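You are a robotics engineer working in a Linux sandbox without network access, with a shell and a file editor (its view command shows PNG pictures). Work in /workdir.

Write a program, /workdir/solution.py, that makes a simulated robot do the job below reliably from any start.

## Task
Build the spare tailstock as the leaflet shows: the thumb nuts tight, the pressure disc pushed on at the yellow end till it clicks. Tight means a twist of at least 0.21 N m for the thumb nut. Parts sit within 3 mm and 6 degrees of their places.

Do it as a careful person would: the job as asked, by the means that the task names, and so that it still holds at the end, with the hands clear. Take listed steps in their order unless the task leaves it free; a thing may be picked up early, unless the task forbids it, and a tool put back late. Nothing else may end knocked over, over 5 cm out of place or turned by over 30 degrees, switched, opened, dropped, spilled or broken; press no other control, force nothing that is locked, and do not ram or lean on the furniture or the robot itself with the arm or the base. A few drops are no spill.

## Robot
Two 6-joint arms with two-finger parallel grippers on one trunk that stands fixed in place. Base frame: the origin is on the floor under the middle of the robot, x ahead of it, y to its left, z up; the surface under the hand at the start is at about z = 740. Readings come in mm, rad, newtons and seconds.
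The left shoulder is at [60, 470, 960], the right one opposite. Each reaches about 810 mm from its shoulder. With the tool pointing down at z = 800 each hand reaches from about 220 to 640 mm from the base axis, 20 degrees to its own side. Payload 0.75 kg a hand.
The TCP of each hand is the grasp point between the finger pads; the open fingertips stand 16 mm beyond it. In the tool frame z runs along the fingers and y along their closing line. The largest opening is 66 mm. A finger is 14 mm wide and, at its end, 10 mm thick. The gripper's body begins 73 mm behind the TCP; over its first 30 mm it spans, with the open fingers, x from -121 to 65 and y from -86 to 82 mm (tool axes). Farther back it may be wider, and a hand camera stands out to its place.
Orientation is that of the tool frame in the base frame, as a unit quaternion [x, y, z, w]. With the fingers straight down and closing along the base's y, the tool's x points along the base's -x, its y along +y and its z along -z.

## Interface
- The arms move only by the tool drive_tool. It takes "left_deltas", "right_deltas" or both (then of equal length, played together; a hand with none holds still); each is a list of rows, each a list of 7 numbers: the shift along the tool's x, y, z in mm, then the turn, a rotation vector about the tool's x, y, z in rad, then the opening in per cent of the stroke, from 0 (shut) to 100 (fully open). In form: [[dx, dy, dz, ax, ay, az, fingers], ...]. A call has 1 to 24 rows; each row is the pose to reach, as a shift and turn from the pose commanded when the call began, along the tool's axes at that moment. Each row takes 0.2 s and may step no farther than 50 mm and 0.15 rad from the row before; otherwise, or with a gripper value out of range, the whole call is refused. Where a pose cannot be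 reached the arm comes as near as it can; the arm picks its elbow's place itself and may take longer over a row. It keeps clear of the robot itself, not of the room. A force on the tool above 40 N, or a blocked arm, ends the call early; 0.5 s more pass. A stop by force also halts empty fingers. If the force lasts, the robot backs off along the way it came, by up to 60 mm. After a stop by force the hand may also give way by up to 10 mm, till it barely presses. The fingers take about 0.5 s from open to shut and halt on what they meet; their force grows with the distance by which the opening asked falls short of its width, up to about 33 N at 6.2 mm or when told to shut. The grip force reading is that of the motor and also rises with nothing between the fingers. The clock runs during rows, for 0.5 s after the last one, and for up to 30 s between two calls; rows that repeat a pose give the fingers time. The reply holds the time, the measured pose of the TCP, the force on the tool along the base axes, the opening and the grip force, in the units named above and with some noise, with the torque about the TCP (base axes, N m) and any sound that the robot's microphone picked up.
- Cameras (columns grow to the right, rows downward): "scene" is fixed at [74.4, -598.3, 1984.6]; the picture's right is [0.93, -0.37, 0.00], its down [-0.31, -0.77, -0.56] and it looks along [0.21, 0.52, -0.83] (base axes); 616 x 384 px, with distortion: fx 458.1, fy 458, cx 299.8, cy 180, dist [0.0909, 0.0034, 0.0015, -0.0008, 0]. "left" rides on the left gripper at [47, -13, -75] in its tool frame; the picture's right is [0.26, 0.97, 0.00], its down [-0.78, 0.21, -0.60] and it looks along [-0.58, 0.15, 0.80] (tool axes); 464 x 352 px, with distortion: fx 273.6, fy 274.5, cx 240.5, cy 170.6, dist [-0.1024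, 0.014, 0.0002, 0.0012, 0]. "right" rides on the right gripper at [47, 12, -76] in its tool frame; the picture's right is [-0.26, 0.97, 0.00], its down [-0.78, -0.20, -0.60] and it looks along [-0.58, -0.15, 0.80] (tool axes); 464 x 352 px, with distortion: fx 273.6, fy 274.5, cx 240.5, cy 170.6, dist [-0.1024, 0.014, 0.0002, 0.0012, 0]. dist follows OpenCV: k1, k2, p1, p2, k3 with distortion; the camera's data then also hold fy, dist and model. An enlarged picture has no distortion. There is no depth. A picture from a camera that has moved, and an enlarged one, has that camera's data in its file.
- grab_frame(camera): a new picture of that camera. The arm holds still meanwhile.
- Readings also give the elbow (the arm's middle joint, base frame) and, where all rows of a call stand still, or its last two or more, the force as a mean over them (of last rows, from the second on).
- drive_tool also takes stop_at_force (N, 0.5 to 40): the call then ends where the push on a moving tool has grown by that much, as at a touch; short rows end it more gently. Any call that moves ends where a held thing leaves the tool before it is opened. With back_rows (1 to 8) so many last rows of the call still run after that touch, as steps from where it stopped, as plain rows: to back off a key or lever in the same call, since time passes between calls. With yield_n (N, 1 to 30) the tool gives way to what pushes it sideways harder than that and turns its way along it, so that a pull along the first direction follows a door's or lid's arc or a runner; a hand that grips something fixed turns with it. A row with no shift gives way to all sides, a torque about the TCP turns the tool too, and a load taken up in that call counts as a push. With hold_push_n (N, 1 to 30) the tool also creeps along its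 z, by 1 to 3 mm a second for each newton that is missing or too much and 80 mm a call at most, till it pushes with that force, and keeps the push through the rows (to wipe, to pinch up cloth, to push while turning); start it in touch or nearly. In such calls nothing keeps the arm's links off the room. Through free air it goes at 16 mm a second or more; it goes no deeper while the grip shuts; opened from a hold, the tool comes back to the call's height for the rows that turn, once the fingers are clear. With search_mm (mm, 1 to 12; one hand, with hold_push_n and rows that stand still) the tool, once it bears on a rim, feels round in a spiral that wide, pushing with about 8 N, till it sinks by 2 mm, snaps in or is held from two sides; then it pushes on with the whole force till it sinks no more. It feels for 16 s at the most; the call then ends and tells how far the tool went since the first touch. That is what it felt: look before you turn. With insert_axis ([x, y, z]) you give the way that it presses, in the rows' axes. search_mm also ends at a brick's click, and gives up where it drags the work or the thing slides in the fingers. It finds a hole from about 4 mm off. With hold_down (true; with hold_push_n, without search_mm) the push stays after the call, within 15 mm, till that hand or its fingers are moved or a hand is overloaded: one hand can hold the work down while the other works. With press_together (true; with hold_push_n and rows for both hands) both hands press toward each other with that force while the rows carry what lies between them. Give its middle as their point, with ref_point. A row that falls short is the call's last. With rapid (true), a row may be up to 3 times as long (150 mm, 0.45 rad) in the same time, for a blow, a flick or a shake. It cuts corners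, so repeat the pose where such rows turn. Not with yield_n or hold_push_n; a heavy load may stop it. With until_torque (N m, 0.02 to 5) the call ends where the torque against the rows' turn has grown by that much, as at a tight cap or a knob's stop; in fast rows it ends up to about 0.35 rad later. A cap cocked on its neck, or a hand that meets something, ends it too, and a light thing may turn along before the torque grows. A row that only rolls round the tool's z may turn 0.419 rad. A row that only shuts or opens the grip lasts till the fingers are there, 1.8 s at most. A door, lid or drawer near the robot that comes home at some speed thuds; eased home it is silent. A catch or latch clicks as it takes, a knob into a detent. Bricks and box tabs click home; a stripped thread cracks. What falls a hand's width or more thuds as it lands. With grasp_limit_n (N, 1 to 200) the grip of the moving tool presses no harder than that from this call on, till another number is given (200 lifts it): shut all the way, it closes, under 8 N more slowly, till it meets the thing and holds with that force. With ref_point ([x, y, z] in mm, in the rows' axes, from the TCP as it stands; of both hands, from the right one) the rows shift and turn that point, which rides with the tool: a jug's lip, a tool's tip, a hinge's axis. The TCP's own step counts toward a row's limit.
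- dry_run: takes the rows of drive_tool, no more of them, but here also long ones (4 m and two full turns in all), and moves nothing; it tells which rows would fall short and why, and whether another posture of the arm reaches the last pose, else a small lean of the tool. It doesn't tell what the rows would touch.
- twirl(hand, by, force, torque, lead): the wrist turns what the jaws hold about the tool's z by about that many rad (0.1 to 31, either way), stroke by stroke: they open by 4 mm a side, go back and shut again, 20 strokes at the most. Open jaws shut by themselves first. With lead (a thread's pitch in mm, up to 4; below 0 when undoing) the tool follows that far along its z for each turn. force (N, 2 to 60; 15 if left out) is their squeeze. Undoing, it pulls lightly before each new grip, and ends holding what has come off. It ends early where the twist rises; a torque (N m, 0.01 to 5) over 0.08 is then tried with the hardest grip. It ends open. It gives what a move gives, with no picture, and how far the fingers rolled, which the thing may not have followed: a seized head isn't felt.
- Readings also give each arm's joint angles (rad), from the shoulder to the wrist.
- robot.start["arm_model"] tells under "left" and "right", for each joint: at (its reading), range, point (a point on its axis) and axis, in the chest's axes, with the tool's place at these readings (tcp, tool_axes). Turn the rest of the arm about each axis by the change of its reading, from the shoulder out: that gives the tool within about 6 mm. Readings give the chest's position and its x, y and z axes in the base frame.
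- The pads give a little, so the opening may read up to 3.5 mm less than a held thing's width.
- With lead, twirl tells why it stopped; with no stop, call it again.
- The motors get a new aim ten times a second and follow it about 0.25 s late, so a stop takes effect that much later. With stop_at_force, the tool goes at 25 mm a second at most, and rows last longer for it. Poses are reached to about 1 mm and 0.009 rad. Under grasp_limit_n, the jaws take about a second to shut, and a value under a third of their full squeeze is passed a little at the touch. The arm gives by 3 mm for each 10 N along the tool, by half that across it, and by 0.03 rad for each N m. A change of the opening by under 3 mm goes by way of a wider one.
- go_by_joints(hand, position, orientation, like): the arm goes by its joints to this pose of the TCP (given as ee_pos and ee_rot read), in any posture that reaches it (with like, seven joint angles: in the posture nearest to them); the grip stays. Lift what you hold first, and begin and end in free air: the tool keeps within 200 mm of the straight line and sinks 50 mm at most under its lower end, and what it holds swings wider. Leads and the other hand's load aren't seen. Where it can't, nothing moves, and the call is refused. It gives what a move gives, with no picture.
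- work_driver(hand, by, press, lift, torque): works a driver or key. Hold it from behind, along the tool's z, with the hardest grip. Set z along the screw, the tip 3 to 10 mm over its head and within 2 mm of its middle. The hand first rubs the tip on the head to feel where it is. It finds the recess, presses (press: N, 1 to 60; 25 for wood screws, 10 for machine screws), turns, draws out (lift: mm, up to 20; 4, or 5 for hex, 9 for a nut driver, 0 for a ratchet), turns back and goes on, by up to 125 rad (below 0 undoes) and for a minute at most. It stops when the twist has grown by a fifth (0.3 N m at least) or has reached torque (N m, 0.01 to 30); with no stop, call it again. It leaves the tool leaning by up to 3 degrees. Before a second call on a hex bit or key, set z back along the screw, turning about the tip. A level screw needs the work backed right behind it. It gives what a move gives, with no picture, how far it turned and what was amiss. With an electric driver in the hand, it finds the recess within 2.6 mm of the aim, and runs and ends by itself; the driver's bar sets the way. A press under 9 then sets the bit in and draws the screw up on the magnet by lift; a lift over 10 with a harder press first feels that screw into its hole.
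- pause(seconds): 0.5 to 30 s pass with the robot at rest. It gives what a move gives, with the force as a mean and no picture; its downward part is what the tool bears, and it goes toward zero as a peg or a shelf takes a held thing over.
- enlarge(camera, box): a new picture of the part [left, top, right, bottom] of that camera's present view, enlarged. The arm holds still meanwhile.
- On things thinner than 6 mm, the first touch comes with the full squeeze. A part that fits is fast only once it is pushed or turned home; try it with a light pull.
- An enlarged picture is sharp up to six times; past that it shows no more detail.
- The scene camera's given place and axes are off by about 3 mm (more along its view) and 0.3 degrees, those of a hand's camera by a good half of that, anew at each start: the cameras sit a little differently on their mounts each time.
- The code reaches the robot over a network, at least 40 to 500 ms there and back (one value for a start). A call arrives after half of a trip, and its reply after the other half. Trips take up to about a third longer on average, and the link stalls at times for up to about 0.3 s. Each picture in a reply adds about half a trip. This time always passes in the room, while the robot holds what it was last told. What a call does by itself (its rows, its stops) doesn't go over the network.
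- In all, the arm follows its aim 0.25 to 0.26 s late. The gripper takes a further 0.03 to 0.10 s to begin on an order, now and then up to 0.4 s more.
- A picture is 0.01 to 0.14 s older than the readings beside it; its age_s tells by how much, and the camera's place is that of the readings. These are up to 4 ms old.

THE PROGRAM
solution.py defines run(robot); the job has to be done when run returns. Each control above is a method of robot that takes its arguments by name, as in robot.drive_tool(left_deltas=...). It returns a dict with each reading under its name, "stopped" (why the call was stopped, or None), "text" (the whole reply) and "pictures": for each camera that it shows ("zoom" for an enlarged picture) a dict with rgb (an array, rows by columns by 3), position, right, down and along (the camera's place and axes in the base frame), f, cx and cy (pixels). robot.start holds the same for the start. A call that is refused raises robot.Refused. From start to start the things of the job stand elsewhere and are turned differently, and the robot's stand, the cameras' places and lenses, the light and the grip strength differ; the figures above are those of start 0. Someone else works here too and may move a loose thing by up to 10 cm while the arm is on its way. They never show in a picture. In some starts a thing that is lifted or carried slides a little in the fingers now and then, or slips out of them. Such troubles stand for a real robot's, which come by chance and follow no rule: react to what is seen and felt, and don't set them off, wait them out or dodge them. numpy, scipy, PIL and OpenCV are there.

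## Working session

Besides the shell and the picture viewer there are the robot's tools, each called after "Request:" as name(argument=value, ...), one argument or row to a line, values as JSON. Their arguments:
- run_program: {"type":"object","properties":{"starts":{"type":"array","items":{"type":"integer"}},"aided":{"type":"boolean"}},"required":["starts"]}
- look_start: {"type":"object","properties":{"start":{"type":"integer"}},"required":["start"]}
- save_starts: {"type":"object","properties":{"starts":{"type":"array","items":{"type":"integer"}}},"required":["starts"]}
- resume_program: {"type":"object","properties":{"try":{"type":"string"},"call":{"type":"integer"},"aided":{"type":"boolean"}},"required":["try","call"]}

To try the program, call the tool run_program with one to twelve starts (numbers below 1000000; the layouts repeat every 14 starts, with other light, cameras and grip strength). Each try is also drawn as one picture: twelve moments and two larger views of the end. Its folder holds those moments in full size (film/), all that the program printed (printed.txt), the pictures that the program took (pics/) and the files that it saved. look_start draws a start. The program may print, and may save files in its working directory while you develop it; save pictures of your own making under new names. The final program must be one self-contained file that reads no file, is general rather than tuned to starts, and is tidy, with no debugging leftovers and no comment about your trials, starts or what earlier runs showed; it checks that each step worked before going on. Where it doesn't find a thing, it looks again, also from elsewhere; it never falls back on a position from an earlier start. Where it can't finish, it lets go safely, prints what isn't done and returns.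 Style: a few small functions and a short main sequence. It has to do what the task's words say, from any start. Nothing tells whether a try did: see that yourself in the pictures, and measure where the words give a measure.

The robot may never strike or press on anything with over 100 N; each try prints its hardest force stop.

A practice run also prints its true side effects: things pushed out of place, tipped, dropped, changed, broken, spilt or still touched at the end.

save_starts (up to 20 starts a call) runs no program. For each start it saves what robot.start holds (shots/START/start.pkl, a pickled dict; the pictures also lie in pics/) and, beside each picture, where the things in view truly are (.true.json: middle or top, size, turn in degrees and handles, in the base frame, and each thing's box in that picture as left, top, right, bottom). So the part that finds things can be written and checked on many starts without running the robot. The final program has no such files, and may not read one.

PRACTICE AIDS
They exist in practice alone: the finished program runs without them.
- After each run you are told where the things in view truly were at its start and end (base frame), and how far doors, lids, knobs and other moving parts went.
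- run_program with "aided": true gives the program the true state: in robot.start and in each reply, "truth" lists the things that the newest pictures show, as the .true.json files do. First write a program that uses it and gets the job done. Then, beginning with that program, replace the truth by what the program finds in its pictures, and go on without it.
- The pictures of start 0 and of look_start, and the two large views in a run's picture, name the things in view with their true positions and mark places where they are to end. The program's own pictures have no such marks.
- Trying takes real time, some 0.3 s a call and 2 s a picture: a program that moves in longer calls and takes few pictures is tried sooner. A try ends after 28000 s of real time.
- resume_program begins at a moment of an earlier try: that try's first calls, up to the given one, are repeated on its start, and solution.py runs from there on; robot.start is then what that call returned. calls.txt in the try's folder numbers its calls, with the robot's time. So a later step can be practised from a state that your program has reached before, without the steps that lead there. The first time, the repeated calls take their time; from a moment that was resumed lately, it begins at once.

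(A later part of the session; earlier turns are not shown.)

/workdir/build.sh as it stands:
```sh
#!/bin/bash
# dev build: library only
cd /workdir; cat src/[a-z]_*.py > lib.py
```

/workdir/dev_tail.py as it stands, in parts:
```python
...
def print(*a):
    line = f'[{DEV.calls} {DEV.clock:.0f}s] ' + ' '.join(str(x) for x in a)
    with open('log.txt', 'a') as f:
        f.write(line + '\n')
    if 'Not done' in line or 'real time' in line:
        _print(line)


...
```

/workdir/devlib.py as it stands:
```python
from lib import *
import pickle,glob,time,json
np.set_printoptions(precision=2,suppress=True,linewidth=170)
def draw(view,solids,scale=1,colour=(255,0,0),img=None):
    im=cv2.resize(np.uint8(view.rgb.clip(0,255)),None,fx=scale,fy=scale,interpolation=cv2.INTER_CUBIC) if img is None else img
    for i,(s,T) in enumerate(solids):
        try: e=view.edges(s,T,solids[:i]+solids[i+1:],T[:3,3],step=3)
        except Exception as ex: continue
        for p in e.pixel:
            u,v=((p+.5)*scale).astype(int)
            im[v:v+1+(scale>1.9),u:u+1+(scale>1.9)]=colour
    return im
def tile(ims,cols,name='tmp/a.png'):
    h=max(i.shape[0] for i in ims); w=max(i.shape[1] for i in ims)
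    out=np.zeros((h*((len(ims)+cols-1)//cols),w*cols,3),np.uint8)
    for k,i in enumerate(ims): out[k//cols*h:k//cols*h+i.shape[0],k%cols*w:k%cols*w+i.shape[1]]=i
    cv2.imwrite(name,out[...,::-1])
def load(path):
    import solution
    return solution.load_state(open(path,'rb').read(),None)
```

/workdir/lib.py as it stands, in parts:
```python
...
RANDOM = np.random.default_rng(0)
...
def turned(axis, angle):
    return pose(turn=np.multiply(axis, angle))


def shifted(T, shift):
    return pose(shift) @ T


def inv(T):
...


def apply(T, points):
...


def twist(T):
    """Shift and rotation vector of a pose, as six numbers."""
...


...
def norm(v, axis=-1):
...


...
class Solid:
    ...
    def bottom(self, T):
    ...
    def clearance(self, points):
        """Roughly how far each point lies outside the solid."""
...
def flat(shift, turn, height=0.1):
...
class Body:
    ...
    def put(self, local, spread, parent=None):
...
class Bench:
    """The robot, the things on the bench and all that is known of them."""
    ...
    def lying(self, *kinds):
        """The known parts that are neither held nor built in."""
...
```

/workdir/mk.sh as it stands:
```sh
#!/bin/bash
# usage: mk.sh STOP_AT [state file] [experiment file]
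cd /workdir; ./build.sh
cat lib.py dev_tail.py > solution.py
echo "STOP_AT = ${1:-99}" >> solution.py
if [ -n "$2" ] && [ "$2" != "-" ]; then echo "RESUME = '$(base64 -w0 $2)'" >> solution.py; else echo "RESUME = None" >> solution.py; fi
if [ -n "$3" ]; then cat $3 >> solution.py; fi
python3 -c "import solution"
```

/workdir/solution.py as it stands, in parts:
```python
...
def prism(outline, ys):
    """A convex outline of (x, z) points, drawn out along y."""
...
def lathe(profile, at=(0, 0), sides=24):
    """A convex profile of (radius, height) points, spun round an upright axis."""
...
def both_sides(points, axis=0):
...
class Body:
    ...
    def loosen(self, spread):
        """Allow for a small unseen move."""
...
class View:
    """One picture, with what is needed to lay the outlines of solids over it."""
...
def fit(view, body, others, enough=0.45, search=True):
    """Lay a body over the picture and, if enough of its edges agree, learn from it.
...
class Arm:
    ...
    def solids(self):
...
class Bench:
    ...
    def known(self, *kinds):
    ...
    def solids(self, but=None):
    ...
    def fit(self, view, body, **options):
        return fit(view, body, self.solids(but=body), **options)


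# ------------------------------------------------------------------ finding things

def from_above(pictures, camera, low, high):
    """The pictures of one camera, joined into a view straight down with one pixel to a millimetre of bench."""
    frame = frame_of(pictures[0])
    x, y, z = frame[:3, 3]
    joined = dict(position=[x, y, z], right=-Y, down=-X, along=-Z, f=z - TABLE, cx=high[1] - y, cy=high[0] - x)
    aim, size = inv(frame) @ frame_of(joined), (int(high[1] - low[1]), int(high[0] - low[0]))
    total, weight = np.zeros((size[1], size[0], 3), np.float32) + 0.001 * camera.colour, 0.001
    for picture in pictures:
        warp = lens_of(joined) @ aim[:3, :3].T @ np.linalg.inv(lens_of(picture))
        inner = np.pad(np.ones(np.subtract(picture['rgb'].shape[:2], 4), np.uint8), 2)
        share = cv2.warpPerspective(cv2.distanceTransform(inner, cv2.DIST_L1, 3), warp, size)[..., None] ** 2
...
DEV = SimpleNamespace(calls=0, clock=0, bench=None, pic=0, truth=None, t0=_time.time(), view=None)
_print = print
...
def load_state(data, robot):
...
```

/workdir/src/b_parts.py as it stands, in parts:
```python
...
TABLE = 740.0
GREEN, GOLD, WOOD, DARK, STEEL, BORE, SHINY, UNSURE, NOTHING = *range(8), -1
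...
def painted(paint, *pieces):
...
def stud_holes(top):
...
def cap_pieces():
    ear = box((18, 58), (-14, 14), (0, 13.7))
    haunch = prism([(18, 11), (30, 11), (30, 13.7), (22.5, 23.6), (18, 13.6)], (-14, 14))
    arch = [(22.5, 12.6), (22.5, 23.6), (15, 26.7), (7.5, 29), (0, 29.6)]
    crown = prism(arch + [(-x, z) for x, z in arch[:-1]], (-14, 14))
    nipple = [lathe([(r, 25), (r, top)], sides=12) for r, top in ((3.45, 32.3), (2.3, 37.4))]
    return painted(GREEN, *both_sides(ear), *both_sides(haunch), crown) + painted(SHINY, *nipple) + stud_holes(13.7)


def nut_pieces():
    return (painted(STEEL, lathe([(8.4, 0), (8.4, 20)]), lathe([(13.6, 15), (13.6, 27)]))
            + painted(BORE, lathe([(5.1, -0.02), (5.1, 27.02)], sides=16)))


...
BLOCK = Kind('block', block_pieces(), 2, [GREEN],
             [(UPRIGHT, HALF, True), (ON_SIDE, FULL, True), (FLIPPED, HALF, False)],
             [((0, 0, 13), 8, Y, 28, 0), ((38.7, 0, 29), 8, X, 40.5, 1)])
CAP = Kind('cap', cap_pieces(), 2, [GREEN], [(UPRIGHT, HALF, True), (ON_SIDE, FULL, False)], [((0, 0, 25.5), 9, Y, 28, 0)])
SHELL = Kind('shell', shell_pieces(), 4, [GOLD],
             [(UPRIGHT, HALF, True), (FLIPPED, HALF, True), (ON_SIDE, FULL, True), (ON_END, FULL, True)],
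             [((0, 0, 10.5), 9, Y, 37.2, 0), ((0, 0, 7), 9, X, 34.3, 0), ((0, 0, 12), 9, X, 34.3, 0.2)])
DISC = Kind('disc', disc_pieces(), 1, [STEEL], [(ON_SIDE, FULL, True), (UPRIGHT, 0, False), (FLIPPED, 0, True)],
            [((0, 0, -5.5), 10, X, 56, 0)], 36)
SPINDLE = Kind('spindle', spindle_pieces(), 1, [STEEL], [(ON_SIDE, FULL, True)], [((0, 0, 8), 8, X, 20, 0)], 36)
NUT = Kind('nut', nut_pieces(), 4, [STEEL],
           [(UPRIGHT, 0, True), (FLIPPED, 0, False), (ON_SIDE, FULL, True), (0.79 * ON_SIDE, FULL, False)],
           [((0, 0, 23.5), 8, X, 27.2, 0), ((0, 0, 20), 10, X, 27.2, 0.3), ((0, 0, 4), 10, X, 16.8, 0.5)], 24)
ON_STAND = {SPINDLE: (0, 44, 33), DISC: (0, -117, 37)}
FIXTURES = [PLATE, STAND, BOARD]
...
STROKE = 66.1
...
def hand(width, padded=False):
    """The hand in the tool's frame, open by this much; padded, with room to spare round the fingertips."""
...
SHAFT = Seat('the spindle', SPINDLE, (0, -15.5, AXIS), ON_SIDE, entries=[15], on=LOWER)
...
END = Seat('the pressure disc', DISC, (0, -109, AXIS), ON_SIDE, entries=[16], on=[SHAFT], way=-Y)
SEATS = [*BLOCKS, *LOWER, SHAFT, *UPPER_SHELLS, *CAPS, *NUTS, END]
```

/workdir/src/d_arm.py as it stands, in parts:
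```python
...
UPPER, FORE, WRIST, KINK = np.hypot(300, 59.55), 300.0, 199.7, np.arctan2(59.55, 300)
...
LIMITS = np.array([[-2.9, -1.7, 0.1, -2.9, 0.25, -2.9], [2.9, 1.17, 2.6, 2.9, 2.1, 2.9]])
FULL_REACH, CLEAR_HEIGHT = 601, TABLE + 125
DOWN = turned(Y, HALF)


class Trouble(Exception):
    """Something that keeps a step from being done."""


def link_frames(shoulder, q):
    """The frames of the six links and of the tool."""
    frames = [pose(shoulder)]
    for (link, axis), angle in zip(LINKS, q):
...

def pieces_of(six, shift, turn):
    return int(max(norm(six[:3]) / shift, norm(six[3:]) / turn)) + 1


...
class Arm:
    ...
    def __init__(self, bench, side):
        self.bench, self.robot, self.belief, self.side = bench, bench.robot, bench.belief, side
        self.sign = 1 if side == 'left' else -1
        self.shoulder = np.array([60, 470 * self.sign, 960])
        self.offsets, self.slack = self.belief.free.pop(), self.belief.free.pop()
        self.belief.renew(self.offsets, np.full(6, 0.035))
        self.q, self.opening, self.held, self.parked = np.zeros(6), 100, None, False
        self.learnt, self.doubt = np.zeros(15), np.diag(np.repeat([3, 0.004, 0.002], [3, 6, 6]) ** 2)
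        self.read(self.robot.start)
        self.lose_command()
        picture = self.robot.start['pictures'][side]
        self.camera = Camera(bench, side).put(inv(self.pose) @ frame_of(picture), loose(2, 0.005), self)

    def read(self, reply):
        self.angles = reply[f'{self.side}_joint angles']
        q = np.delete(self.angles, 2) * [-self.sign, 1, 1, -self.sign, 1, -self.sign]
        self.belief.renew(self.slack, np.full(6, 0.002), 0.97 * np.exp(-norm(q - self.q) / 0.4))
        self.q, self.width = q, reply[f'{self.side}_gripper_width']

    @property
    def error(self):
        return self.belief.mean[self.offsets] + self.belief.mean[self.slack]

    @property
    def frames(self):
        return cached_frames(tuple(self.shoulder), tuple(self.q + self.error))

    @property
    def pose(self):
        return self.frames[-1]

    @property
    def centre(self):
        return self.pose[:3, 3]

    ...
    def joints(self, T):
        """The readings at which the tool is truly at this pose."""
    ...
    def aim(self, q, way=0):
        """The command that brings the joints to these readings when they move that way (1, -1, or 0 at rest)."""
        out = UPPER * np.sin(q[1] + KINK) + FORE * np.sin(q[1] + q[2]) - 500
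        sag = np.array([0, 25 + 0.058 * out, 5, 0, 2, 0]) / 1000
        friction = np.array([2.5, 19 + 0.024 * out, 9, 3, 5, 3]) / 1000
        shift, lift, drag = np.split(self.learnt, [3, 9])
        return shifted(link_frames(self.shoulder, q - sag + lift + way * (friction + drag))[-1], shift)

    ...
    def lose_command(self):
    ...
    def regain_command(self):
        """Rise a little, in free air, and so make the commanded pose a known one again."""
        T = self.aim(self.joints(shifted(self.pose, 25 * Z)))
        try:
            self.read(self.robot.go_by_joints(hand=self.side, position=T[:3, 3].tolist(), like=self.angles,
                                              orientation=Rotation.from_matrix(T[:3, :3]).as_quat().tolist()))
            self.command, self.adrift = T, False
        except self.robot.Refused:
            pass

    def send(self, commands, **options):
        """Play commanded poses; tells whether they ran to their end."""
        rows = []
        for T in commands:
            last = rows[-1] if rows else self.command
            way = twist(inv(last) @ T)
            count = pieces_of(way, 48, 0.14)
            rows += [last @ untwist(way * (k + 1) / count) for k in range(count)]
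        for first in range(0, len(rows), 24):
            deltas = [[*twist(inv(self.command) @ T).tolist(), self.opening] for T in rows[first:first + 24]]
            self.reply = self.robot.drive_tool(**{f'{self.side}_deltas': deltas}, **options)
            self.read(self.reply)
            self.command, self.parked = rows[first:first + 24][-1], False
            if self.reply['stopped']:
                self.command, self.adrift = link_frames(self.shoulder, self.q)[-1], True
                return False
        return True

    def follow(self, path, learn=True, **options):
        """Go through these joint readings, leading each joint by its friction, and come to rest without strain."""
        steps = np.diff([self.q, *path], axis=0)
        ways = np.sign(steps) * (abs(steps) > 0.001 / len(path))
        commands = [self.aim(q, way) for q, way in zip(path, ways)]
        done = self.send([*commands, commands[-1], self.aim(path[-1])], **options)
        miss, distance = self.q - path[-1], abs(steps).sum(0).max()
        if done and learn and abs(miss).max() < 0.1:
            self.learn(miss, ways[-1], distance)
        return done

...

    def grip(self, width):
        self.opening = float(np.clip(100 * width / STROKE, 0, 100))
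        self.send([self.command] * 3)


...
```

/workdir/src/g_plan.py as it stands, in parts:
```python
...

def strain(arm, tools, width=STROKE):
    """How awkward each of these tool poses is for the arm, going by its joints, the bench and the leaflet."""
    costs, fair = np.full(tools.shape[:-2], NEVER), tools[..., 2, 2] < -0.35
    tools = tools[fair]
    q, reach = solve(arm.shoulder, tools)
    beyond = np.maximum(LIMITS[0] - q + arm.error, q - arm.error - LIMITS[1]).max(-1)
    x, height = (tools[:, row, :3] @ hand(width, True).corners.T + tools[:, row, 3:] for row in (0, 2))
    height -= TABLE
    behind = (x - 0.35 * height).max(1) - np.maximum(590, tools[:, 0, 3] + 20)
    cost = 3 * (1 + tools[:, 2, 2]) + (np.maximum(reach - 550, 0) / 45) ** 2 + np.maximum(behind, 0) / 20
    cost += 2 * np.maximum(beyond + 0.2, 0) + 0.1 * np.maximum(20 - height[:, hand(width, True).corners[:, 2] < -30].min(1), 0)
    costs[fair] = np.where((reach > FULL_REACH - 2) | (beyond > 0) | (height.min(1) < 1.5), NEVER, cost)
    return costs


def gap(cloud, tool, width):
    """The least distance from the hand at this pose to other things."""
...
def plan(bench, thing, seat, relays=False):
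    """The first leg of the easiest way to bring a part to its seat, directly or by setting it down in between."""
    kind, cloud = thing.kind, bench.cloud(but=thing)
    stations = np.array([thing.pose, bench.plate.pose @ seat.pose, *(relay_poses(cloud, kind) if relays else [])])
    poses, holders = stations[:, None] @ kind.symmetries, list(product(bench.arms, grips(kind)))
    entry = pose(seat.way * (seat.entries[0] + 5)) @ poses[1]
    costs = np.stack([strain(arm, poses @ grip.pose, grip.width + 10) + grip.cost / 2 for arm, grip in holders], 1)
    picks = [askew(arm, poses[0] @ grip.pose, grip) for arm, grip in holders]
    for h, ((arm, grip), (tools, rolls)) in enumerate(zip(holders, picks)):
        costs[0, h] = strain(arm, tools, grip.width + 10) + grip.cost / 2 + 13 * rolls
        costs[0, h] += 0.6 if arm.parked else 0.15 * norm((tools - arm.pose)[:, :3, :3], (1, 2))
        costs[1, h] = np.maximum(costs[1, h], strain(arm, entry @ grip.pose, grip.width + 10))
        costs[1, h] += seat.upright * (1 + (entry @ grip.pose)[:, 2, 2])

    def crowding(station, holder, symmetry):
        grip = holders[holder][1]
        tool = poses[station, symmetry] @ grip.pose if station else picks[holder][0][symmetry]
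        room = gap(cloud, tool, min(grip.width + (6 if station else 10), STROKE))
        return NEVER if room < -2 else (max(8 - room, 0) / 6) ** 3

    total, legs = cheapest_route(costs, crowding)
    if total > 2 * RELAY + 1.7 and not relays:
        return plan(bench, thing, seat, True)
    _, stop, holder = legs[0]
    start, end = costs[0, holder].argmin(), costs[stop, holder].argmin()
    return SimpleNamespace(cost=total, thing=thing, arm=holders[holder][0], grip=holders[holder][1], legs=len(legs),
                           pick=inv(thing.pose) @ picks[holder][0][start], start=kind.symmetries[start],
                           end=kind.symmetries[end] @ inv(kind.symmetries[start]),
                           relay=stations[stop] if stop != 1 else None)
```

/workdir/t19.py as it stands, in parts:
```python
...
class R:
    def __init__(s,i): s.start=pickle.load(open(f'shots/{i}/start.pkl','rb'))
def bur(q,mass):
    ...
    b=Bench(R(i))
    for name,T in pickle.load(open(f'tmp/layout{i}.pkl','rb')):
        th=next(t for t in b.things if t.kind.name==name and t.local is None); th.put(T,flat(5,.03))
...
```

```bash
cd /workdir; python3 - <<'E'
def sub(p,*pairs):
    s=open(p).read()
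    for a,b in zip(pairs[::2],pairs[1::2]):
        assert s.count(a)==1,(p,a,s.count(a))
        s=s.replace(a,b)
    open(p,'w').write(s)
open('edit.py','w').write('''def sub(p,*pairs):
    p='/workdir/'+p
    s=open(p).read()
    for a,b in zip(pairs[::2],pairs[1::2]):
        assert s.count(a)==1,(p,a,s.count(a))
        s=s.replace(a,b)
    open(p,'w').write(s)
''')
sub('src/b_parts.py',
"ON_STAND = {", "MASS = {BLOCK: 0.3, CAP: 0.15, SHELL: 0.1, DISC: 0.3, SPINDLE: 0.48, NUT: 0.07}\nON_STAND = {")
sub('src/d_arm.py',
'''FULL_REACH, CLEAR_HEIGHT = 601, TABLE + 125
''','''FULL_REACH, CLEAR_HEIGHT = 601, TABLE + 125
EASY_BURDEN, FULL_BURDEN = 1130, 1205
''',
'''    """Something that keeps a step from being done."""
''','''    """Something that keeps a step from being done."""


class Slipped(Exception):
    """The held part has left the fingers."""
''',
'''def pieces_of(''','''def levers(q):
    """How far the elbow, the wrist and the tool stand out from the shoulder."""
    _, lean, bend, roll, pitch, _ = np.moveaxis(q, -1, 0)
    hand_out = np.cos(pitch) * np.sin(lean + bend) + np.sin(pitch) * np.cos(roll) * np.cos(lean + bend)
    return np.cumsum([UPPER * np.sin(lean + KINK), FORE * np.sin(lean + bend), WRIST * hand_out], 0)


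def burden(q, mass):
    """The moment (kg mm) that the shoulder bears with this mass in the hand."""
    elbow, wrist, tool = levers(q)
    return 0.86 * elbow + 0.84 * wrist + (0.37 + mass) * tool


def pieces_of(''',
'''    @property
    def kind(self):
        return hand(round(self.width * 2) / 2)
''','''    @property
    def kind(self):
        return hand(round(self.width * 2) / 2)

    @property
    def mass(self):
        return MASS[self.held.kind] if self.held else 0
''',
'''        out = UPPER * np.sin(q[1] + KINK) + FORE * np.sin(q[1] + q[2]) - 500
        sag = np.array([0, 25 + 0.058 * out, 5, 0, 2, 0]) / 1000
        friction = np.array([2.5, 19 + 0.024 * out, 9, 3, 5, 3]) / 1000
''','''        elbow, _, tool = levers(q)
        sag = np.array([0, 0.031 * burden(q, 1.8 * self.mass) - 1, 5 + 0.033 * self.mass * (tool - elbow), 0, 2, 0]) / 1000
        friction = np.array([2.5, 7.5 + 0.015 * burden(q, self.mass), 9, 3, 5, 3]) / 1000
''',
'''        T = self.aim(self.joints(shifted(self.pose, 25 * Z)))
        try:
            self.read(self.robot.go_by_joints(hand=self.side, position=T[:3, 3].tolist(), like=self.angles,
''','''        q = self.joints(shifted(self.pose, 25 * Z)).clip(*LIMITS)
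        T, like = self.aim(q), np.insert(q * self.senses, 2, 0).tolist()
        try:
            self.read(self.robot.go_by_joints(hand=self.side, position=T[:3, 3].tolist(), like=like,
''',
'''        self.shoulder = np.array([60, 470 * self.sign, 960])
''','''        self.shoulder, self.senses = np.array([60, 470 * self.sign, 960]), [-self.sign, 1, 1, -self.sign, 1, -self.sign]
''',
'''        self.angles = reply[f'{self.side}_joint angles']
        q = np.delete(self.angles, 2) * [-self.sign, 1, 1, -self.sign, 1, -self.sign]
''','''        q = np.delete(reply[f'{self.side}_joint angles'], 2) * self.senses
''',
'''        self.q, self.width = q, reply[f'{self.side}_gripper_width']
''','''        self.q, self.width, self.reply = q, reply[f'{self.side}_gripper_width'], reply
''',
'''            self.reply = self.robot.drive_tool(**{f'{self.side}_deltas': deltas}, **options)
            self.read(self.reply)
            self.command, self.parked = rows[first:first + 24][-1], False
            if self.reply['stopped']:
                self.command, self.adrift = link_frames(self.shoulder, self.q)[-1], True
                return False
        return True
''','''            self.read(self.robot.drive_tool(**{f'{self.side}_deltas': deltas}, **options))
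            self.command, self.parked = rows[first:first + 24][-1], False
            self.adrift |= 'out of reach' in self.reply['text'] or self.q[4] < 0
            if self.reply['stopped']:
                self.command, self.adrift = link_frames(self.shoulder, self.q)[-1], True
            elif 'out of reach' in self.reply['text'] and norm((self.command - self.aim(self.q))[:3, 3]) > 15:
                self.lose_command()
            if self.held and self.width < 8:
                raise Slipped
            if self.reply['stopped']:
                return False
        return True

    def paced(self, path):
        """The path within the joints' ranges, in shorter steps where the shoulder lifts near its strength."""
        out = [self.q]
        for q in np.clip(path, *LIMITS):
            stride = 0.008 + 0.0004 * max(FULL_BURDEN - burden(q, self.mass), 0)
            out += list(np.linspace(out[-1], q, int(max(out[-1][1] - q[1], 0) / stride) + 2)[1:])
        return out[1:]
''',
'''        steps = np.diff([self.q, *path], axis=0)
''','''        path = self.paced(path)
        steps = np.diff([self.q, *path], axis=0)
''',
'''    def grip(self, width):
''','''    def roll(self, angle, step=0.4, **options):
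        """Turn the hand about its own axis; tells whether it ran to its end."""
        count = int(abs(angle) / step) + 1
        return self.play([self.command @ turned(Z, angle * (k + 1) / count) for k in range(count)], **options)

    def grip(self, width):
''',
'''        """Play commanded poses; tells whether they ran to their end."""
        rows = []
''','''        """Go through commanded poses, in rows as short as they need to be."""
        rows = []
''',
'''        for first in range(0, len(rows), 24):
''','''        return self.play(rows, **options)

    def play(self, rows, **options):
        """Play rows, given as commanded poses; tells whether they ran to their end."""
        for first in range(0, len(rows), 24):
''')
sub('src/g_plan.py',
'def strain(arm, tools, width=STROKE):','def strain(arm, tools, width=STROKE, mass=0):',
'''    beyond = np.maximum(LIMITS[0] - q + arm.error, q - arm.error - LIMITS[1]).max(-1)
''','''    beyond = np.c_[LIMITS[0] - q + arm.error, q - arm.error - LIMITS[1], abs(q[:, 3]) - 1.9].max(1)
''',
'''    costs[fair] = np.where(''','''    cost += np.maximum(burden(q, mass) - EASY_BURDEN + 30, 0) / 30
    costs[fair] = np.where(''',
'''    costs = np.stack([strain(arm, poses @ grip.pose, grip.width + 10) + grip.cost / 2 for arm, grip in holders], 1)
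''','''
    def effort(arm, grip, tools):
        return strain(arm, tools, grip.width + 10, MASS[kind]) + grip.cost / 2

    costs = np.stack([effort(arm, grip, poses @ grip.pose) for arm, grip in holders], 1)
''',
'''        costs[0, h] = strain(arm, tools, grip.width + 10) + grip.cost / 2 + 13 * rolls
''','''        costs[0, h] = effort(arm, grip, tools) + 13 * rolls
''',
'''strain(arm, entry @ grip.pose, grip.width + 10))''','''effort(arm, grip, entry @ grip.pose))''')
open('src/g_plan.py','a').write('''

def heave(bench, arm):
    """Tool poses that lift a load which the shoulder cannot lift: the elbow rises and the hand swings inward."""
    q, cloud, kind = arm.q + arm.error, bench.cloud(but=arm.held), arm.held.kind
    across, local, shares = arm.frames[0, :3, 1], inv(arm.pose) @ arm.held.pose, np.linspace(0, 1, 21)[1:]

    def swing(lift, turn):
        wrists = [link_frames(arm.shoulder, q - np.eye(6)[2] * lift * share)[4, :3, 3] for share in shares]
        return np.array([pose(wrist, turn * share ** 2) @ shifted(arm.pose, -arm.centre) @ pose(WRIST * Z)
                         for wrist, share in zip(wrists, shares)])

    def cost(tools):
        path = arm.joints(tools)
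        faults = np.sum((path < LIMITS[0]) | (path > LIMITS[1])) + np.sum(abs(np.diff(path, axis=0)) > 0.25)
        return faults + max(burden(path[-1], arm.mass), EASY_BURDEN) / 30 + norm(twist(inv(tools[0]) @ tools[-1])[3:])

    def room(tools):
        return min(min(gap(cloud, tool, round(arm.width)), kind.bottom(tool @ local) - TABLE,
                       kind.clearance(apply(inv(tool @ local), cloud)).min()) for tool in tools[3::2])

    swings = sorted((swing(RANDOM.uniform(0.5, 1) * (q[2] - KINK - 0.28), across * angle + RANDOM.normal(size=3) * 0.2)
                     for angle in np.linspace(0, 1.5, 200)), key=cost)
    return next((tools for tools in swings if room(tools) > 6), swings[0])
''')
E
./build.sh; export OMP_NUM_THREADS=1 OPENBLAS_NUM_THREADS=1
cat > t20.py <<'E'
from devlib import *
import sys
class R:
    def __init__(s,i): s.start=pickle.load(open(f'shots/{i}/start.pkl','rb'))
for i in eval(sys.argv[1]):
    b=Bench(R(i))
    for name,T in pickle.load(open(f'tmp/layout{i}.pkl','rb')):
        th=next(t for t in b.things if t.kind.name==name and t.local is None); th.put(T,flat(5,.03))
    for a in b.arms: a.parked=True
    for seat in SEATS:
        if seat not in (SHAFT,END):
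            b.lying(seat.kind)[0].put(seat.pose,flat(1,.01),b.plate); continue
        for leg in range(4):
            p=plan(b,b.lying(seat.kind)[0],seat); arm=p.arm; m=MASS[seat.kind]
            T0=p.thing.pose@p.pick
            goal=(b.plate.pose@seat.pose if p.relay is None else p.relay)@p.end
            T1=goal@p.grip.pose
            q0,q1=arm.joints(T0),arm.joints(T1)
            s='%d %s %s cost %.1f pick tau %.0f lean %.0f bend %.2f q4 %.1f q5 %.2f| put tau %.0f lean %.0f %s'%(i,seat.kind.name[:4],arm.side[0],p.cost,burden(q0,m),np.degrees(np.arccos(-T0[2,2])),q0[2]-KINK,q0[3],q0[4],burden(q1,m),np.degrees(np.arccos(-T1[2,2].clip(-1,1))),'' if p.relay is None else p.relay[:2,3].round())
            if burden(q0,m)>1160:
                arm.q=q0; arm.width=p.grip.width; arm.held=p.thing.put(inv(T0)@p.thing.pose,flat(1,.01),arm)
                t0=time.time(); tools=heave(b,arm); path=arm.joints(tools); local=inv(arm.pose)@arm.held.pose; cloud=b.cloud(but=arm.held)
                s+='\n    heave %.1fs tau %.0f shift %s turn %.2f q %s room %s'%(time.time()-t0,burden(path[-1],m),(tools[-1]-T0)[:3,3].round(),norm(twist(inv(T0)@tools[-1])[3:]),path[-1].round(2),[int(seat.kind.clearance(apply(inv(t@local),cloud)).min()) for t in tools[1::2]])
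                arm.held=None
            print(s)
            if p.relay is None:
                p.thing.put(inv(b.plate.pose)@goal,flat(1,.01),b.plate); break
            p.thing.put(goal,flat(1,.01))
E
(python3 t20.py "range(0,14,2)" > tmp/o1.txt 2>&1 &  python3 t20.py "range(1,14,2)" > tmp/o2.txt 2>&1; wait); cat tmp/o1.txt tmp/o2.txt | cut -c1-200
```

```text
0 spin l cost 3.0 pick tau 1102 lean 25 bend 1.27 q4 -0.3 q5 0.54| put tau 1094 lean 25 
0 disc l cost 9.9 pick tau 1140 lean 46 bend 0.82 q4 -0.9 q5 0.83| put tau 809 lean 134 [300. 200.]
0 disc l cost 2.7 pick tau 690 lean 10 bend 1.88 q4 0.3 q5 0.66| put tau 1088 lean 10 
2 spin l cost 15.5 pick tau 1277 lean 52 bend 0.90 q4 -1.2 q5 0.49| put tau 1155 lean 128 
    heave 32.0s tau 1184 shift [-146.   60.  141.] turn 1.48 q [-0.59  1.04  0.52 -0.68  1.94  0.44] room [21, 31, 38, 40, 41, 40, 17, 8, 34, 51]
2 disc r cost 2.8 pick tau 1077 lean 20 bend 0.96 q4 -0.3 q5 0.86| put tau 1074 lean 20 
4 spin l cost 2.6 pick tau 1078 lean 10 bend 1.21 q4 0.1 q5 0.85| put tau 1025 lean 10 
4 disc l cost 5.5 pick tau 1144 lean 30 bend 0.72 q4 0.5 q5 0.93| put tau 995 lean 150 
6 spin l cost 3.3 pick tau 1096 lean 30 bend 1.32 q4 0.5 q5 0.45| put tau 1076 lean 30 
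Traceback (most recent call last):
  File "/workdir/t20.py", line 12, in <module>
    b.lying(seat.kind)[0].put(seat.pose,flat(1,.01),b.plate); continue
    ~~~~~~~~~~~~~~~~~~^^^
IndexError: list index out of range
1 spin l cost 3.7 pick tau 1105 lean 30 bend 1.31 q4 0.4 q5 0.40| put tau 1196 lean 21 
1 disc r cost 8.8 pick tau 1202 lean 48 bend 0.68 q4 0.8 q5 0.51| put tau 1053 lean 48 
    heave 8.3s tau 1122 shift [-130.  -79.   58.] turn 1.03 q [ 0.67  1.11  0.54  0.47  1.72 -0.77] room [8, 13, 16, 18, 18, 14, 6, 15, 6, 26]
Traceback (most recent call last):
  File "/workdir/t20.py", line 12, in <module>
    b.lying(seat.kind)[0].put(seat.pose,flat(1,.01),b.plate); continue
    ~~~~~~~~~~~~~~~~~~^^^
IndexError: list index out of range
```

```bash
cd /workdir; python3 - <<'E'
from edit import sub
sub('src/g_plan.py',
'''    def room(tools):
        return min(min(gap(cloud, tool, round(arm.width)), kind.bottom(tool @ local) - TABLE,
                       kind.clearance(apply(inv(tool @ local), cloud)).min()) for tool in tools[3::2])
''','''    def roomy(tool):
        near = apply(inv(tool @ local), cloud[norm(cloud - tool[:3, 3]) < kind.radius + 50])
        load_gap = kind.clearance(np.vstack([near, 999 * Z])).min()
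        return min(load_gap, kind.bottom(tool @ local) - TABLE) > 9 and gap(cloud, tool, round(arm.width)) > 6
''',
'''if room(tools) > 6), swings[0])''','''if all(map(roomy, tools[:3:-2]))), swings[0])''')
sub('t20.py',"T1=goal@p.grip.pose","T1=goal@p.start@p.grip.pose","b.lying(seat.kind)[0].put(seat.pose,flat(1,.01),b.plate); continue","[t.put(seat.pose,flat(1,.01),b.plate) for t in b.lying(seat.kind)[:1]]; continue",
"""        if seat not in (SHAFT,END):""","""        if seat not in (SHAFT,END) or not b.lying(seat.kind):""")
sub('t_plan.py',"T1=goal@p.grip.pose","T1=goal@p.start@p.grip.pose")
E
./build.sh; export OMP_NUM_THREADS=1 OPENBLAS_NUM_THREADS=1
(python3 t20.py "range(0,14,2)" > tmp/o1.txt 2>&1 &  python3 t20.py "range(1,14,2)" > tmp/o2.txt 2>&1; wait); cat tmp/o1.txt tmp/o2.txt | cut -c1-200
```

```text
0 spin l cost 3.0 pick tau 1102 lean 25 bend 1.27 q4 -0.3 q5 0.54| put tau 1018 lean 15 
0 disc l cost 9.9 pick tau 1140 lean 46 bend 0.82 q4 -0.9 q5 0.83| put tau 711 lean 45 [300. 200.]
0 disc l cost 2.7 pick tau 690 lean 10 bend 1.88 q4 0.3 q5 0.66| put tau 1057 lean 14 
2 spin l cost 15.5 pick tau 1277 lean 52 bend 0.90 q4 -1.2 q5 0.49| put tau 1159 lean 45 
    heave 5.0s tau 1209 shift [-113.   57.  117.] turn 1.15 q [-0.59  1.04  0.53 -0.55  1.78  0.79] room [22, 32, 40, 44, 47, 46, 27, 14, 18, 48]
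2 disc r cost 2.8 pick tau 1077 lean 20 bend 0.96 q4 -0.3 q5 0.86| put tau 998 lean 0 
4 spin l cost 2.6 pick tau 1078 lean 10 bend 1.21 q4 0.1 q5 0.85| put tau 984 lean 0 
4 disc l cost 5.5 pick tau 1144 lean 30 bend 0.72 q4 0.5 q5 0.93| put tau 1040 lean 0 
6 spin l cost 3.3 pick tau 1096 lean 30 bend 1.32 q4 0.5 q5 0.45| put tau 964 lean 0 
6 disc l cost 5.1 pick tau 1140 lean 31 bend 0.85 q4 0.3 q5 0.63| put tau 1002 lean 10 
8 spin l cost 2.8 pick tau 1081 lean 20 bend 1.29 q4 0.2 q5 0.62| put tau 982 lean 0 
8 disc l cost 3.7 pick tau 1106 lean 25 bend 0.94 q4 -0.1 q5 0.68| put tau 1001 lean 15 
10 spin l cost 8.5 pick tau 1214 lean 36 bend 1.04 q4 -0.4 q5 0.45| put tau 1128 lean 30 
    heave 2.9s tau 1130 shift [-93. 108. 181.] turn 0.97 q [-0.69  0.89  0.53 -0.07  2.09 -2.21] room [25, 41, 48, 55, 63, 64, 54, 48, 35, 71]
10 disc r cost 2.6 pick tau 1077 lean 10 bend 0.89 q4 -0.1 q5 1.02| put tau 915 lean 0 
12 spin l cost 5.9 pick tau 1152 lean 38 bend 1.24 q4 -0.7 q5 0.33| put tau 1000 lean 25 
12 disc l cost 10.2 pick tau 1223 lean 36 bend 0.48 q4 0.1 q5 0.69| put tau 1059 lean 20 
    heave 7.3s tau 1126 shift [-120.   95.   -0.] turn 0.88 q [-0.69  1.16  0.57  0.02  1.64 -1.9 ] room [2, 2, 1, -2, -4, -4, 1, -5, -5, -5]
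1 spin l cost 3.7 pick tau 1105 lean 30 bend 1.31 q4 0.4 q5 0.40| put tau 1090 lean 11 
1 disc r cost 8.8 pick tau 1202 lean 48 bend 0.68 q4 0.8 q5 0.51| put tau 1004 lean 45 
    heave 3.5s tau 1114 shift [-117. -116.   65.] turn 1.04 q [ 0.67  1.11  0.48  0.28  1.85 -1.12] room [9, 16, 20, 22, 22, 15, 16, 21, 36, 57]
3 spin l cost 4.1 pick tau 1121 lean 30 bend 1.28 q4 0.2 q5 0.39| put tau 1050 lean 5 
3 disc l cost 8.6 pick tau 1125 lean 48 bend 0.99 q4 -1.1 q5 0.52| put tau 771 lean 40 [300. 160.]
3 disc l cost 2.7 pick tau 753 lean 10 bend 1.75 q4 0.3 q5 0.73| put tau 1058 lean 14 
5 spin l cost 2.8 pick tau 1098 lean 18 bend 1.22 q4 -0.2 q5 0.70| put tau 945 lean 15 
5 disc l cost 6.8 pick tau 1162 lean 33 bend 0.77 q4 0.3 q5 0.64| put tau 1013 lean 15 
    heave 2.9s tau 1130 shift [-57.  53.  97.] turn 0.58 q [-0.77  1.01  0.53  0.18  1.59 -2.18] room [11, 21, 30, 38, 46, 53, 60, 54, 43, 30]
7 spin l cost 5.3 pick tau 1160 lean 31 bend 1.18 q4 0.0 q5 0.40| put tau 964 lean 10 
    heave 2.4s tau 1120 shift [-83.  50. 211.] turn 0.76 q [-0.37  0.81  0.55  0.1   1.98 -1.8 ] room [28, 46, 53, 66, 73, 83, 97, 112, 100, 107]
7 disc l cost 8.4 pick tau 1197 lean 33 bend 0.61 q4 0.1 q5 0.67| put tau 994 lean 15 
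    heave 2.7s tau 1133 shift [-68. 101.  69.] turn 0.72 q [-0.63  1.08  0.49  0.28  1.67 -2.04] room [8, 15, 20, 25, 28, 32, 36, 43, 37, 28]
9 spin l cost 10.7 pick tau 1245 lean 36 bend 0.95 q4 0.3 q5 0.47| put tau 1151 lean 36 
    heave 2.6s tau 1128 shift [-137.  107.  100.] turn 1.12 q [-0.64  0.94  0.76  0.17  1.96 -2.23] room [17, 23, 25, 23, 20, 19, 24, 10, 24, 60]
9 disc r cost 11.2 pick tau 1222 lean 37 bend 0.48 q4 0.3 q5 0.69| put tau 955 lean 20 
    heave 3.8s tau 1141 shift [-131.  -40.   30.] turn 0.77 q [0.55 1.16 0.49 0.35 1.63 1.59] room [4, 8, 9, 10, 10, 13, 24, 18, 13, 17]
11 spin l cost 6.1 pick tau 1175 lean 31 bend 1.14 q4 0.1 q5 0.43| put tau 1092 lean 14 
    heave 2.9s tau 1123 shift [-90.  54. 212.] turn 0.78 q [-0.49  0.83  0.51  0.06  2.02 -1.82] room [28, 44, 52, 63, 69, 78, 90, 99, 100, 115]
11 disc r cost 9.5 pick tau 1218 lean 44 bend 0.56 q4 0.6 q5 0.59| put tau 1013 lean 40 
    heave 2.8s tau 1134 shift [-108. -100.   33.] turn 0.88 q [0.65 1.15 0.48 0.23 1.7  2.1 ] room [6, 11, 12, 13, 12, 12, 12, 17, 28, 48]
13 spin l cost 4.9 pick tau 1143 lean 31 bend 1.22 q4 0.3 q5 0.41| put tau 1080 lean 14 
13 disc r cost 3.1 pick tau 1095 lean 28 bend 1.01 q4 -0.0 q5 0.58| put tau 924 lean 20 
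```

```bash
cd /workdir; python3 - <<'E'
from edit import sub
s=open('src/g_plan.py').read()
s=s[:s.index('def heave(')]+'''def heave(bench, arm):
    """A path of the joints that spares the shoulder: the elbow lifts the load and the wrist swings it inward."""
    cloud, kind, local = bench.cloud(but=arm.held), arm.held.kind, inv(arm.pose) @ arm.held.pose
    waist, lean, bend, roll, _, spin = arm.q
    ends = RANDOM.uniform([waist - 0.3, lean, KINK + 0.18, -0.8, 1, roll + spin - 0.9],
                          [waist + 0.3, lean, max(bend - 0.2, KINK + 0.2), 0.8, 2.1, roll + spin + 0.9], (3000, 6))
    costs = np.maximum(burden(ends, arm.mass), EASY_BURDEN) / 15 + norm(ends - arm.q)
    shares = np.linspace(0, 1, 21)[1:, None] ** [2, 1, 0.8, 2, 2, 2]

    def roomy(q):
        tool = link_frames(arm.shoulder, q + arm.error)[-1]
        near = apply(inv(tool @ local), cloud[norm(cloud - tool[:3, 3]) < kind.radius + 50])
        return (min(kind.bottom(tool @ local) - TABLE, kind.clearance(np.vstack([near, 999 * Z])).min()) > 10
                and gap(cloud, tool, round(arm.width)) > 6)

    paths = [arm.q + (end - arm.q) * shares for end in ends.clip(*LIMITS)[costs.argsort()[:900]]]
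    return next((path for path in paths if all(map(roomy, path[:3:-2]))), paths[0][:6])
'''
open('src/g_plan.py','w').write(s)
sub('src/g_plan.py','cost += np.maximum(burden(q, mass) - EASY_BURDEN + 30, 0) / 30','cost += (np.maximum(burden(q, mass) - EASY_BURDEN + 30, 0) / 45) ** 2')
sub('t20.py',"tools=heave(b,arm); path=arm.joints(tools);","path=heave(b,arm); tools=np.array([link_frames(arm.shoulder,q)[-1] for q in path]);","            print(s)","            if 'heave' in s: print(s)")
E
./build.sh; export OMP_NUM_THREADS=1 OPENBLAS_NUM_THREADS=1
(python3 t20.py "[2,10,12,5]" > tmp/o1.txt 2>&1 &  python3 t20.py "[1,7,9,11]" > tmp/o2.txt 2>&1; wait); cat tmp/o1.txt tmp/o2.txt | cut -c1-200
```

```text
2 spin l cost 24.8 pick tau 1277 lean 52 bend 0.90 q4 -1.2 q5 0.49| put tau 1159 lean 45 
    heave 0.5s tau 1115 shift [-121.  203.   95.] turn 1.26 q [-0.32  1.04  0.8  -0.66  2.07  1.86] room [25, 37, 41, 51, 36, 12, 10, 18, 41, 77]
10 spin l cost 10.5 pick tau 1214 lean 36 bend 1.04 q4 -0.4 q5 0.45| put tau 1128 lean 30 
    heave 1.2s tau 1097 shift [-61. 185.  55.] turn 1.15 q [-0.39  0.89  1.02 -0.39  1.69 -2.35] room [19, 25, 28, 29, 27, 23, 18, 15, 17, 35]
12 disc l cost 13.5 pick tau 1223 lean 36 bend 0.48 q4 0.1 q5 0.69| put tau 1059 lean 20 
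    heave 0.6s tau 1129 shift [-33. 245.  43.] turn 0.89 q [-0.42  1.16  0.43  0.16  1.79 -1.9 ] room [14, 22, 26, 26, 25, 23, 22, 23, 28, 40]
1 disc r cost 10.3 pick tau 1190 lean 48 bend 0.79 q4 0.6 q5 0.31| put tau 1013 lean 40 
    heave 0.2s tau 1130 shift [ -16. -164.   10.] turn 0.73 q [0.48 1.06 0.75 0.35 1.34 1.65] room [14, 22, 26, 26, 24, 20, 20, 38, 67, 97]
7 disc l cost 9.3 pick tau 1188 lean 36 bend 0.69 q4 -0.0 q5 0.58| put tau 979 lean 20 
    heave 0.2s tau 1129 shift [-51. 129.  38.] turn 0.67 q [-0.43  1.05  0.64 -0.13  1.52 -1.88] room [14, 23, 28, 31, 30, 28, 28, 27, 28, 39]
9 spin l cost 14.9 pick tau 1204 lean 54 bend 1.19 q4 1.8 q5 0.31| put tau 1159 lean 32 
    heave 0.1s tau 1102 shift [-99. 132.  54.] turn 1.24 q [-0.76  0.92  1.1   0.72  1.58  2.9 ] room [25, 39, 51, 63, 72, 78, 81, 72, 50, 27]
9 disc r cost 14.5 pick tau 1222 lean 37 bend 0.48 q4 0.3 q5 0.69| put tau 955 lean 20 
    heave 0.1s tau 1130 shift [ -70. -188.   29.] turn 0.84 q [0.37 1.16 0.47 0.06 1.75 1.58] room [12, 19, 22, 22, 19, 23, 29, 53, 78, 106]
11 spin l cost 6.2 pick tau 1170 lean 33 bend 1.17 q4 -0.2 q5 0.39| put tau 1077 lean 18 
    heave 0.2s tau 1114 shift [-46. 148.  29.] turn 0.69 q [-0.22  0.82  1.14 -0.13  1.29 -1.29] room [20, 27, 30, 31, 30, 25, 22, 21, 30, 44]
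11 disc r cost 11.6 pick tau 1199 lean 48 bend 0.74 q4 0.6 q5 0.35| put tau 1013 lean 40 
    heave 0.1s tau 1125 shift [ -60. -142.    8.] turn 0.85 q [0.51 1.08 0.71 0.32 1.44 1.89] room [13, 20, 24, 24, 21, 16, 16, 24, 49, 81]
```

```bash
cd /workdir; grep "fit cap" runs/022_start0/log.txt runs/018_start0/log.txt runs/018_start4/log.txt | cut -c1-100 | head -24; python3 ov.py 022_start0 72 74 79 89
```

```text
runs/022_start0/log.txt:[53 127s]     fit cap 0.58/173 moved [0.11 0.4  1.3 ] 0.2
runs/022_start0/log.txt:[55 131s]     fit cap 0.57/380 moved [-0.11 -0.66  0.64] 0.2
runs/022_start0/log.txt:[62 146s]     fit cap* 0.60/392 moved [-0.23  0.1   0.85] 0.3
runs/022_start0/log.txt:[71 170s]     fit cap 0.63/172 moved [-0.63 -0.57  0.34] 0.1
runs/022_start0/log.txt:[73 174s]     fit cap 0.59/382 moved [0.12 0.44 0.17] 0.1
runs/022_start0/log.txt:[79 184s]     fit cap* 0.69/240 moved [ 0.08 -0.03  0.42] 0.2
runs/022_start0/log.txt:[82 188s]     fit cap* 0.70/230 moved [-0.12 -0.02  0.07] 0.2
runs/022_start0/log.txt:[89 198s]     fit cap 0.64/171 moved [ 0.12 -0.03  0.21] 0.3
runs/022_start0/log.txt:[127 352s]     fit cap 0.69/107 moved [ 0.06 -0.36  0.24] 0.3
runs/022_start0/log.txt:[130 357s]     fit cap 0.65/121 moved [-0.15  0.21 -0.39] 0.2
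runs/022_start0/log.txt:[134 362s]     fit cap 0.64/127 moved [-0.04  0.15 -0.47] 0.1
runs/022_start0/log.txt:[136 364s]     fit cap 0.67/124 moved [-0.06 -0.   -0.02] 0.1
runs/022_start0/log.txt:[179 591s]     fit cap 0.70/54 moved [-0.42 -0.14  0.05] 0.1
runs/022_start0/log.txt:[182 595s]     fit cap 0.65/103 moved [-0.21 -0.08 -0.03] 0.1
runs/022_start0/log.txt:[186 600s]     fit cap 0.66/107 moved [-0.12 -0.05 -0.1 ] 0.0
runs/022_start0/log.txt:[188 602s]     fit cap 0.65/104 moved [-0.21 -0.21 -0.07] 0.1
runs/018_start0/log.txt:[131 271s]     fit cap 0.69/195 moved [-6.6  -0.87  0.82] 0.8
runs/018_start0/log.txt:[172 364s]     fit cap 0.70/150 moved [0.3  0.96 0.64] 0.2
runs/018_start0/log.txt:[214 458s]     fit cap 0.56/180 moved [-1.07  0.19  1.13] 0.2
runs/018_start0/log.txt:[216 461s]     fit cap 0.54/385 moved [ 0.04 -0.39  0.51] 0.2
runs/018_start0/log.txt:[223 476s]     fit cap* 0.70/370 moved [-0.99 -0.02  0.55] 0.4
runs/018_start0/log.txt:[233 505s]     fit cap 0.66/182 moved [0.59 0.09 0.45] 0.1
runs/018_start0/log.txt:[235 509s]     fit cap 0.62/387 moved [ 0.16 -0.22  0.62] 0.1
runs/018_start0/log.txt:[241 518s]     fit cap* 0.71/235 moved [0.2  0.05 0.26] 0.3[ WARN:0@0.014] global loadsave.cpp:275 findDecoder imread_('runs/022_start0/o0072.jpg'): can't open/read file: check file path/integrity
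[ WARN:0@0.014] global loadsave.cpp:275 findDecoder imread_('runs/022_start0/o0074.jpg'): can't open/read file: check file path/integrity
Traceback (most recent call last):
  File "/workdir/ov.py", line 8, in <module>
    h=max(i.shape[0] for i in ims); w=max(i.shape[1] for i in ims)
  File "/workdir/ov.py", line 8, in <genexpr>
    h=max(i.shape[0] for i in ims); w=max(i.shape[1] for i in ims)
          ^^^^^^^
AttributeError: 'NoneType' object has no attribute 'shape'
```

```bash
cd /workdir; python3 ov.py 022_start0 53 55 73 79
```

```text
(no output)
```

View /workdir/tmp/a.png

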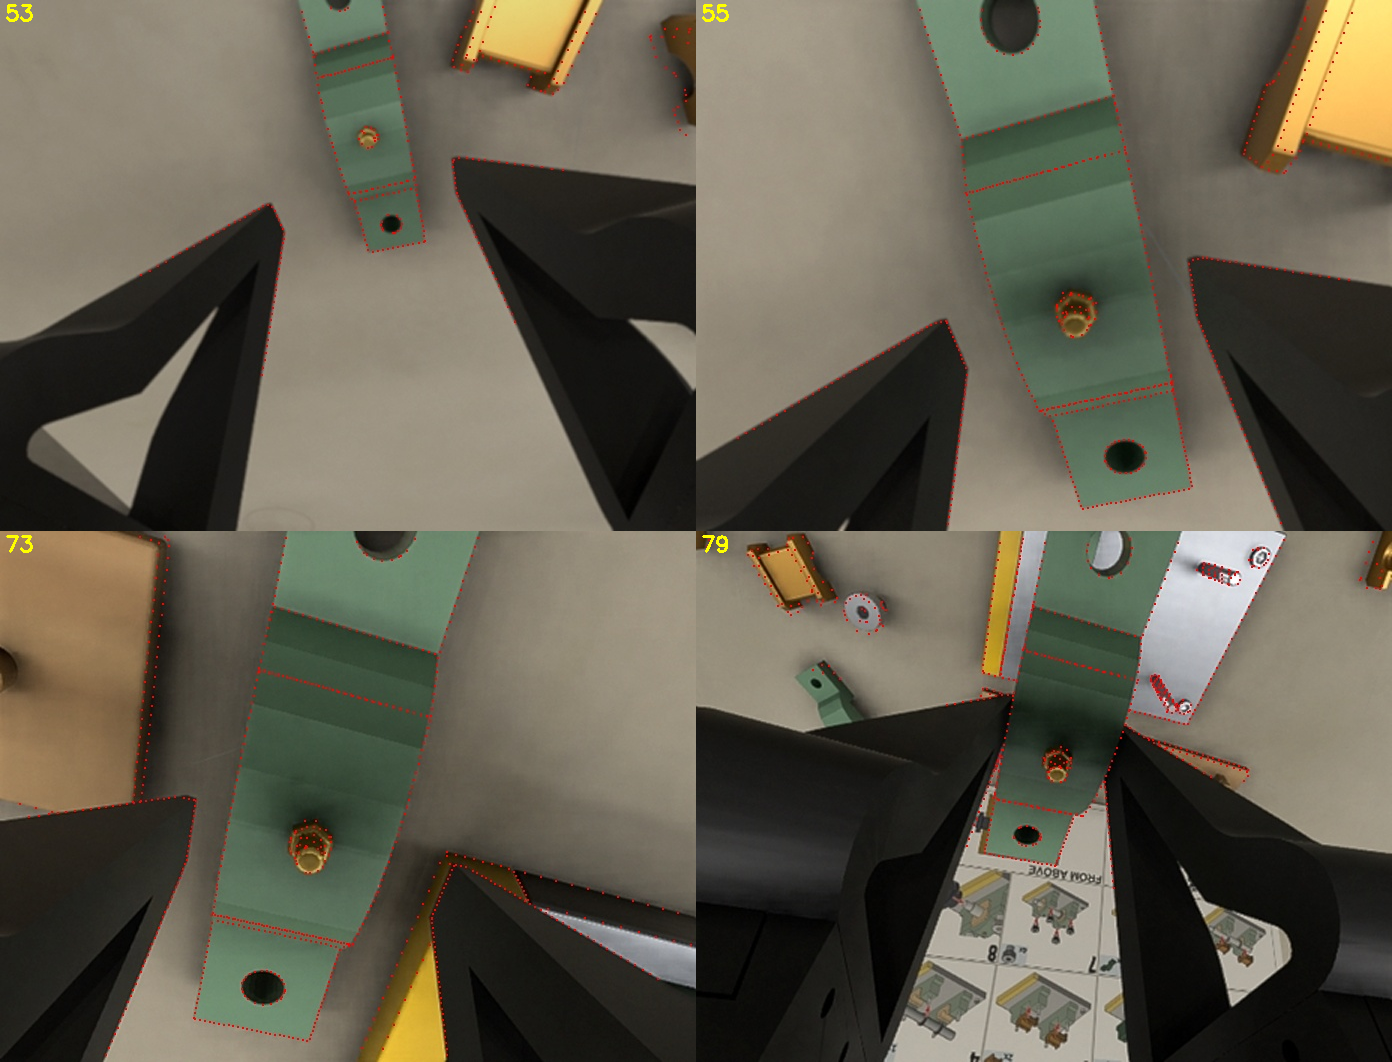

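```bash
cd /workdir; python3 - <<'E'
from edit import sub
s=open('src/b_parts.py').read()
a=s.index("    haunch = prism"); b=s.index("def nut_pieces")
s=s[:a]+'''    crown = prism([(36 * np.sin(a), 36 * np.cos(a) - 6) for a in np.radians(range(-60, 61, 15))], (-14, 14))
    nipple = [lathe([(r, 25), (r, top)], sides=12) for r, top in ((3.45, 32.3), (2.3, 37.4))]
    return painted(GREEN, *both_sides(ear), crown) + painted(GOLD, *nipple) + stud_holes(13.7)


'''+s[b:]
open('src/b_parts.py','w').write(s)
sub('src/e_bench.py','''        return fit(view, body, self.solids(but=body), **options)
''','''        return fit(view, body, self.solids(but=body), **options)

    def measure(self, view, body, spread):
        """Fit a body that may have moved by about this much, or by several times as much; tells whether it is there."""
        belief = self.belief
        tries = [(0.5, belief.mean, belief.cov)]
        for scale in (1, 5, 10):
            belief.mean, belief.cov = tries[0][1].copy(), tries[0][2].copy()
            body.loosen(scale * spread)
            tries.append((self.fit(view, body, enough=0).share - scale / 250, belief.mean, belief.cov))
            if tries[-1][0] > 0.7:
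                break
        merit, belief.mean, belief.cov = max(tries, key=lambda entry: entry[0])
        return merit > 0.5
''')
E
./mk.sh 99; cat > t21.py <<'E'
import solution as S, pickle, sys, numpy as np, time
from solution import *
S.print=lambda *a: S._print(*a)
class Rb: pass
for run,n,held in eval(sys.argv[1]):
    b=load_state(open(f'runs/{run}/s{n:04d}.state','rb').read(),None); DEV.bench=b
    name,p,_=pickle.load(open(f'runs/{run}/p{n:04d}.pkl','rb'))
    arm=next(a for a in b.arms if a.side==name)
    th=arm.held or min(b.known(CAP),key=lambda t:norm(t.centre-arm.centre))
    v=View(p,arm.camera); t0=time.time()
    print(run,n,b.measure(v,th,np.array([1,.03,1,.001,.03,.001]) if arm.held else flat(.8,.015)),time.time()-t0)
E
python3 t21.py "[('022_start1',58,0),('022_start1',64,1),('022_start0',55,0),('022_start0',79,1)]" 2>&1 | cut -c1-150
```

```text
    fit cap 0.55/349 moved [ 5.34 -1.61  0.05] 0.4
    fit cap 0.66/343 moved [ 7.38 -2.29 -0.03] 0.9
    fit cap 0.65/343 moved [ 7.3  -2.25  0.02] 1.1
    fit cap* 0.45/156 moved [ 2.98 -0.14  1.38] 1.1
    fit cap* 0.65/150 moved [9.34 0.08 0.85] 0.4
    fit cap* 0.66/154 moved [ 9.39 -0.02  0.73] 0.4
    fit cap 0.74/265 moved [-0.06 -0.67  0.76] 0.2
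    fit cap* 0.77/192 moved [0.16 0.02 0.4 ] 0.2
```

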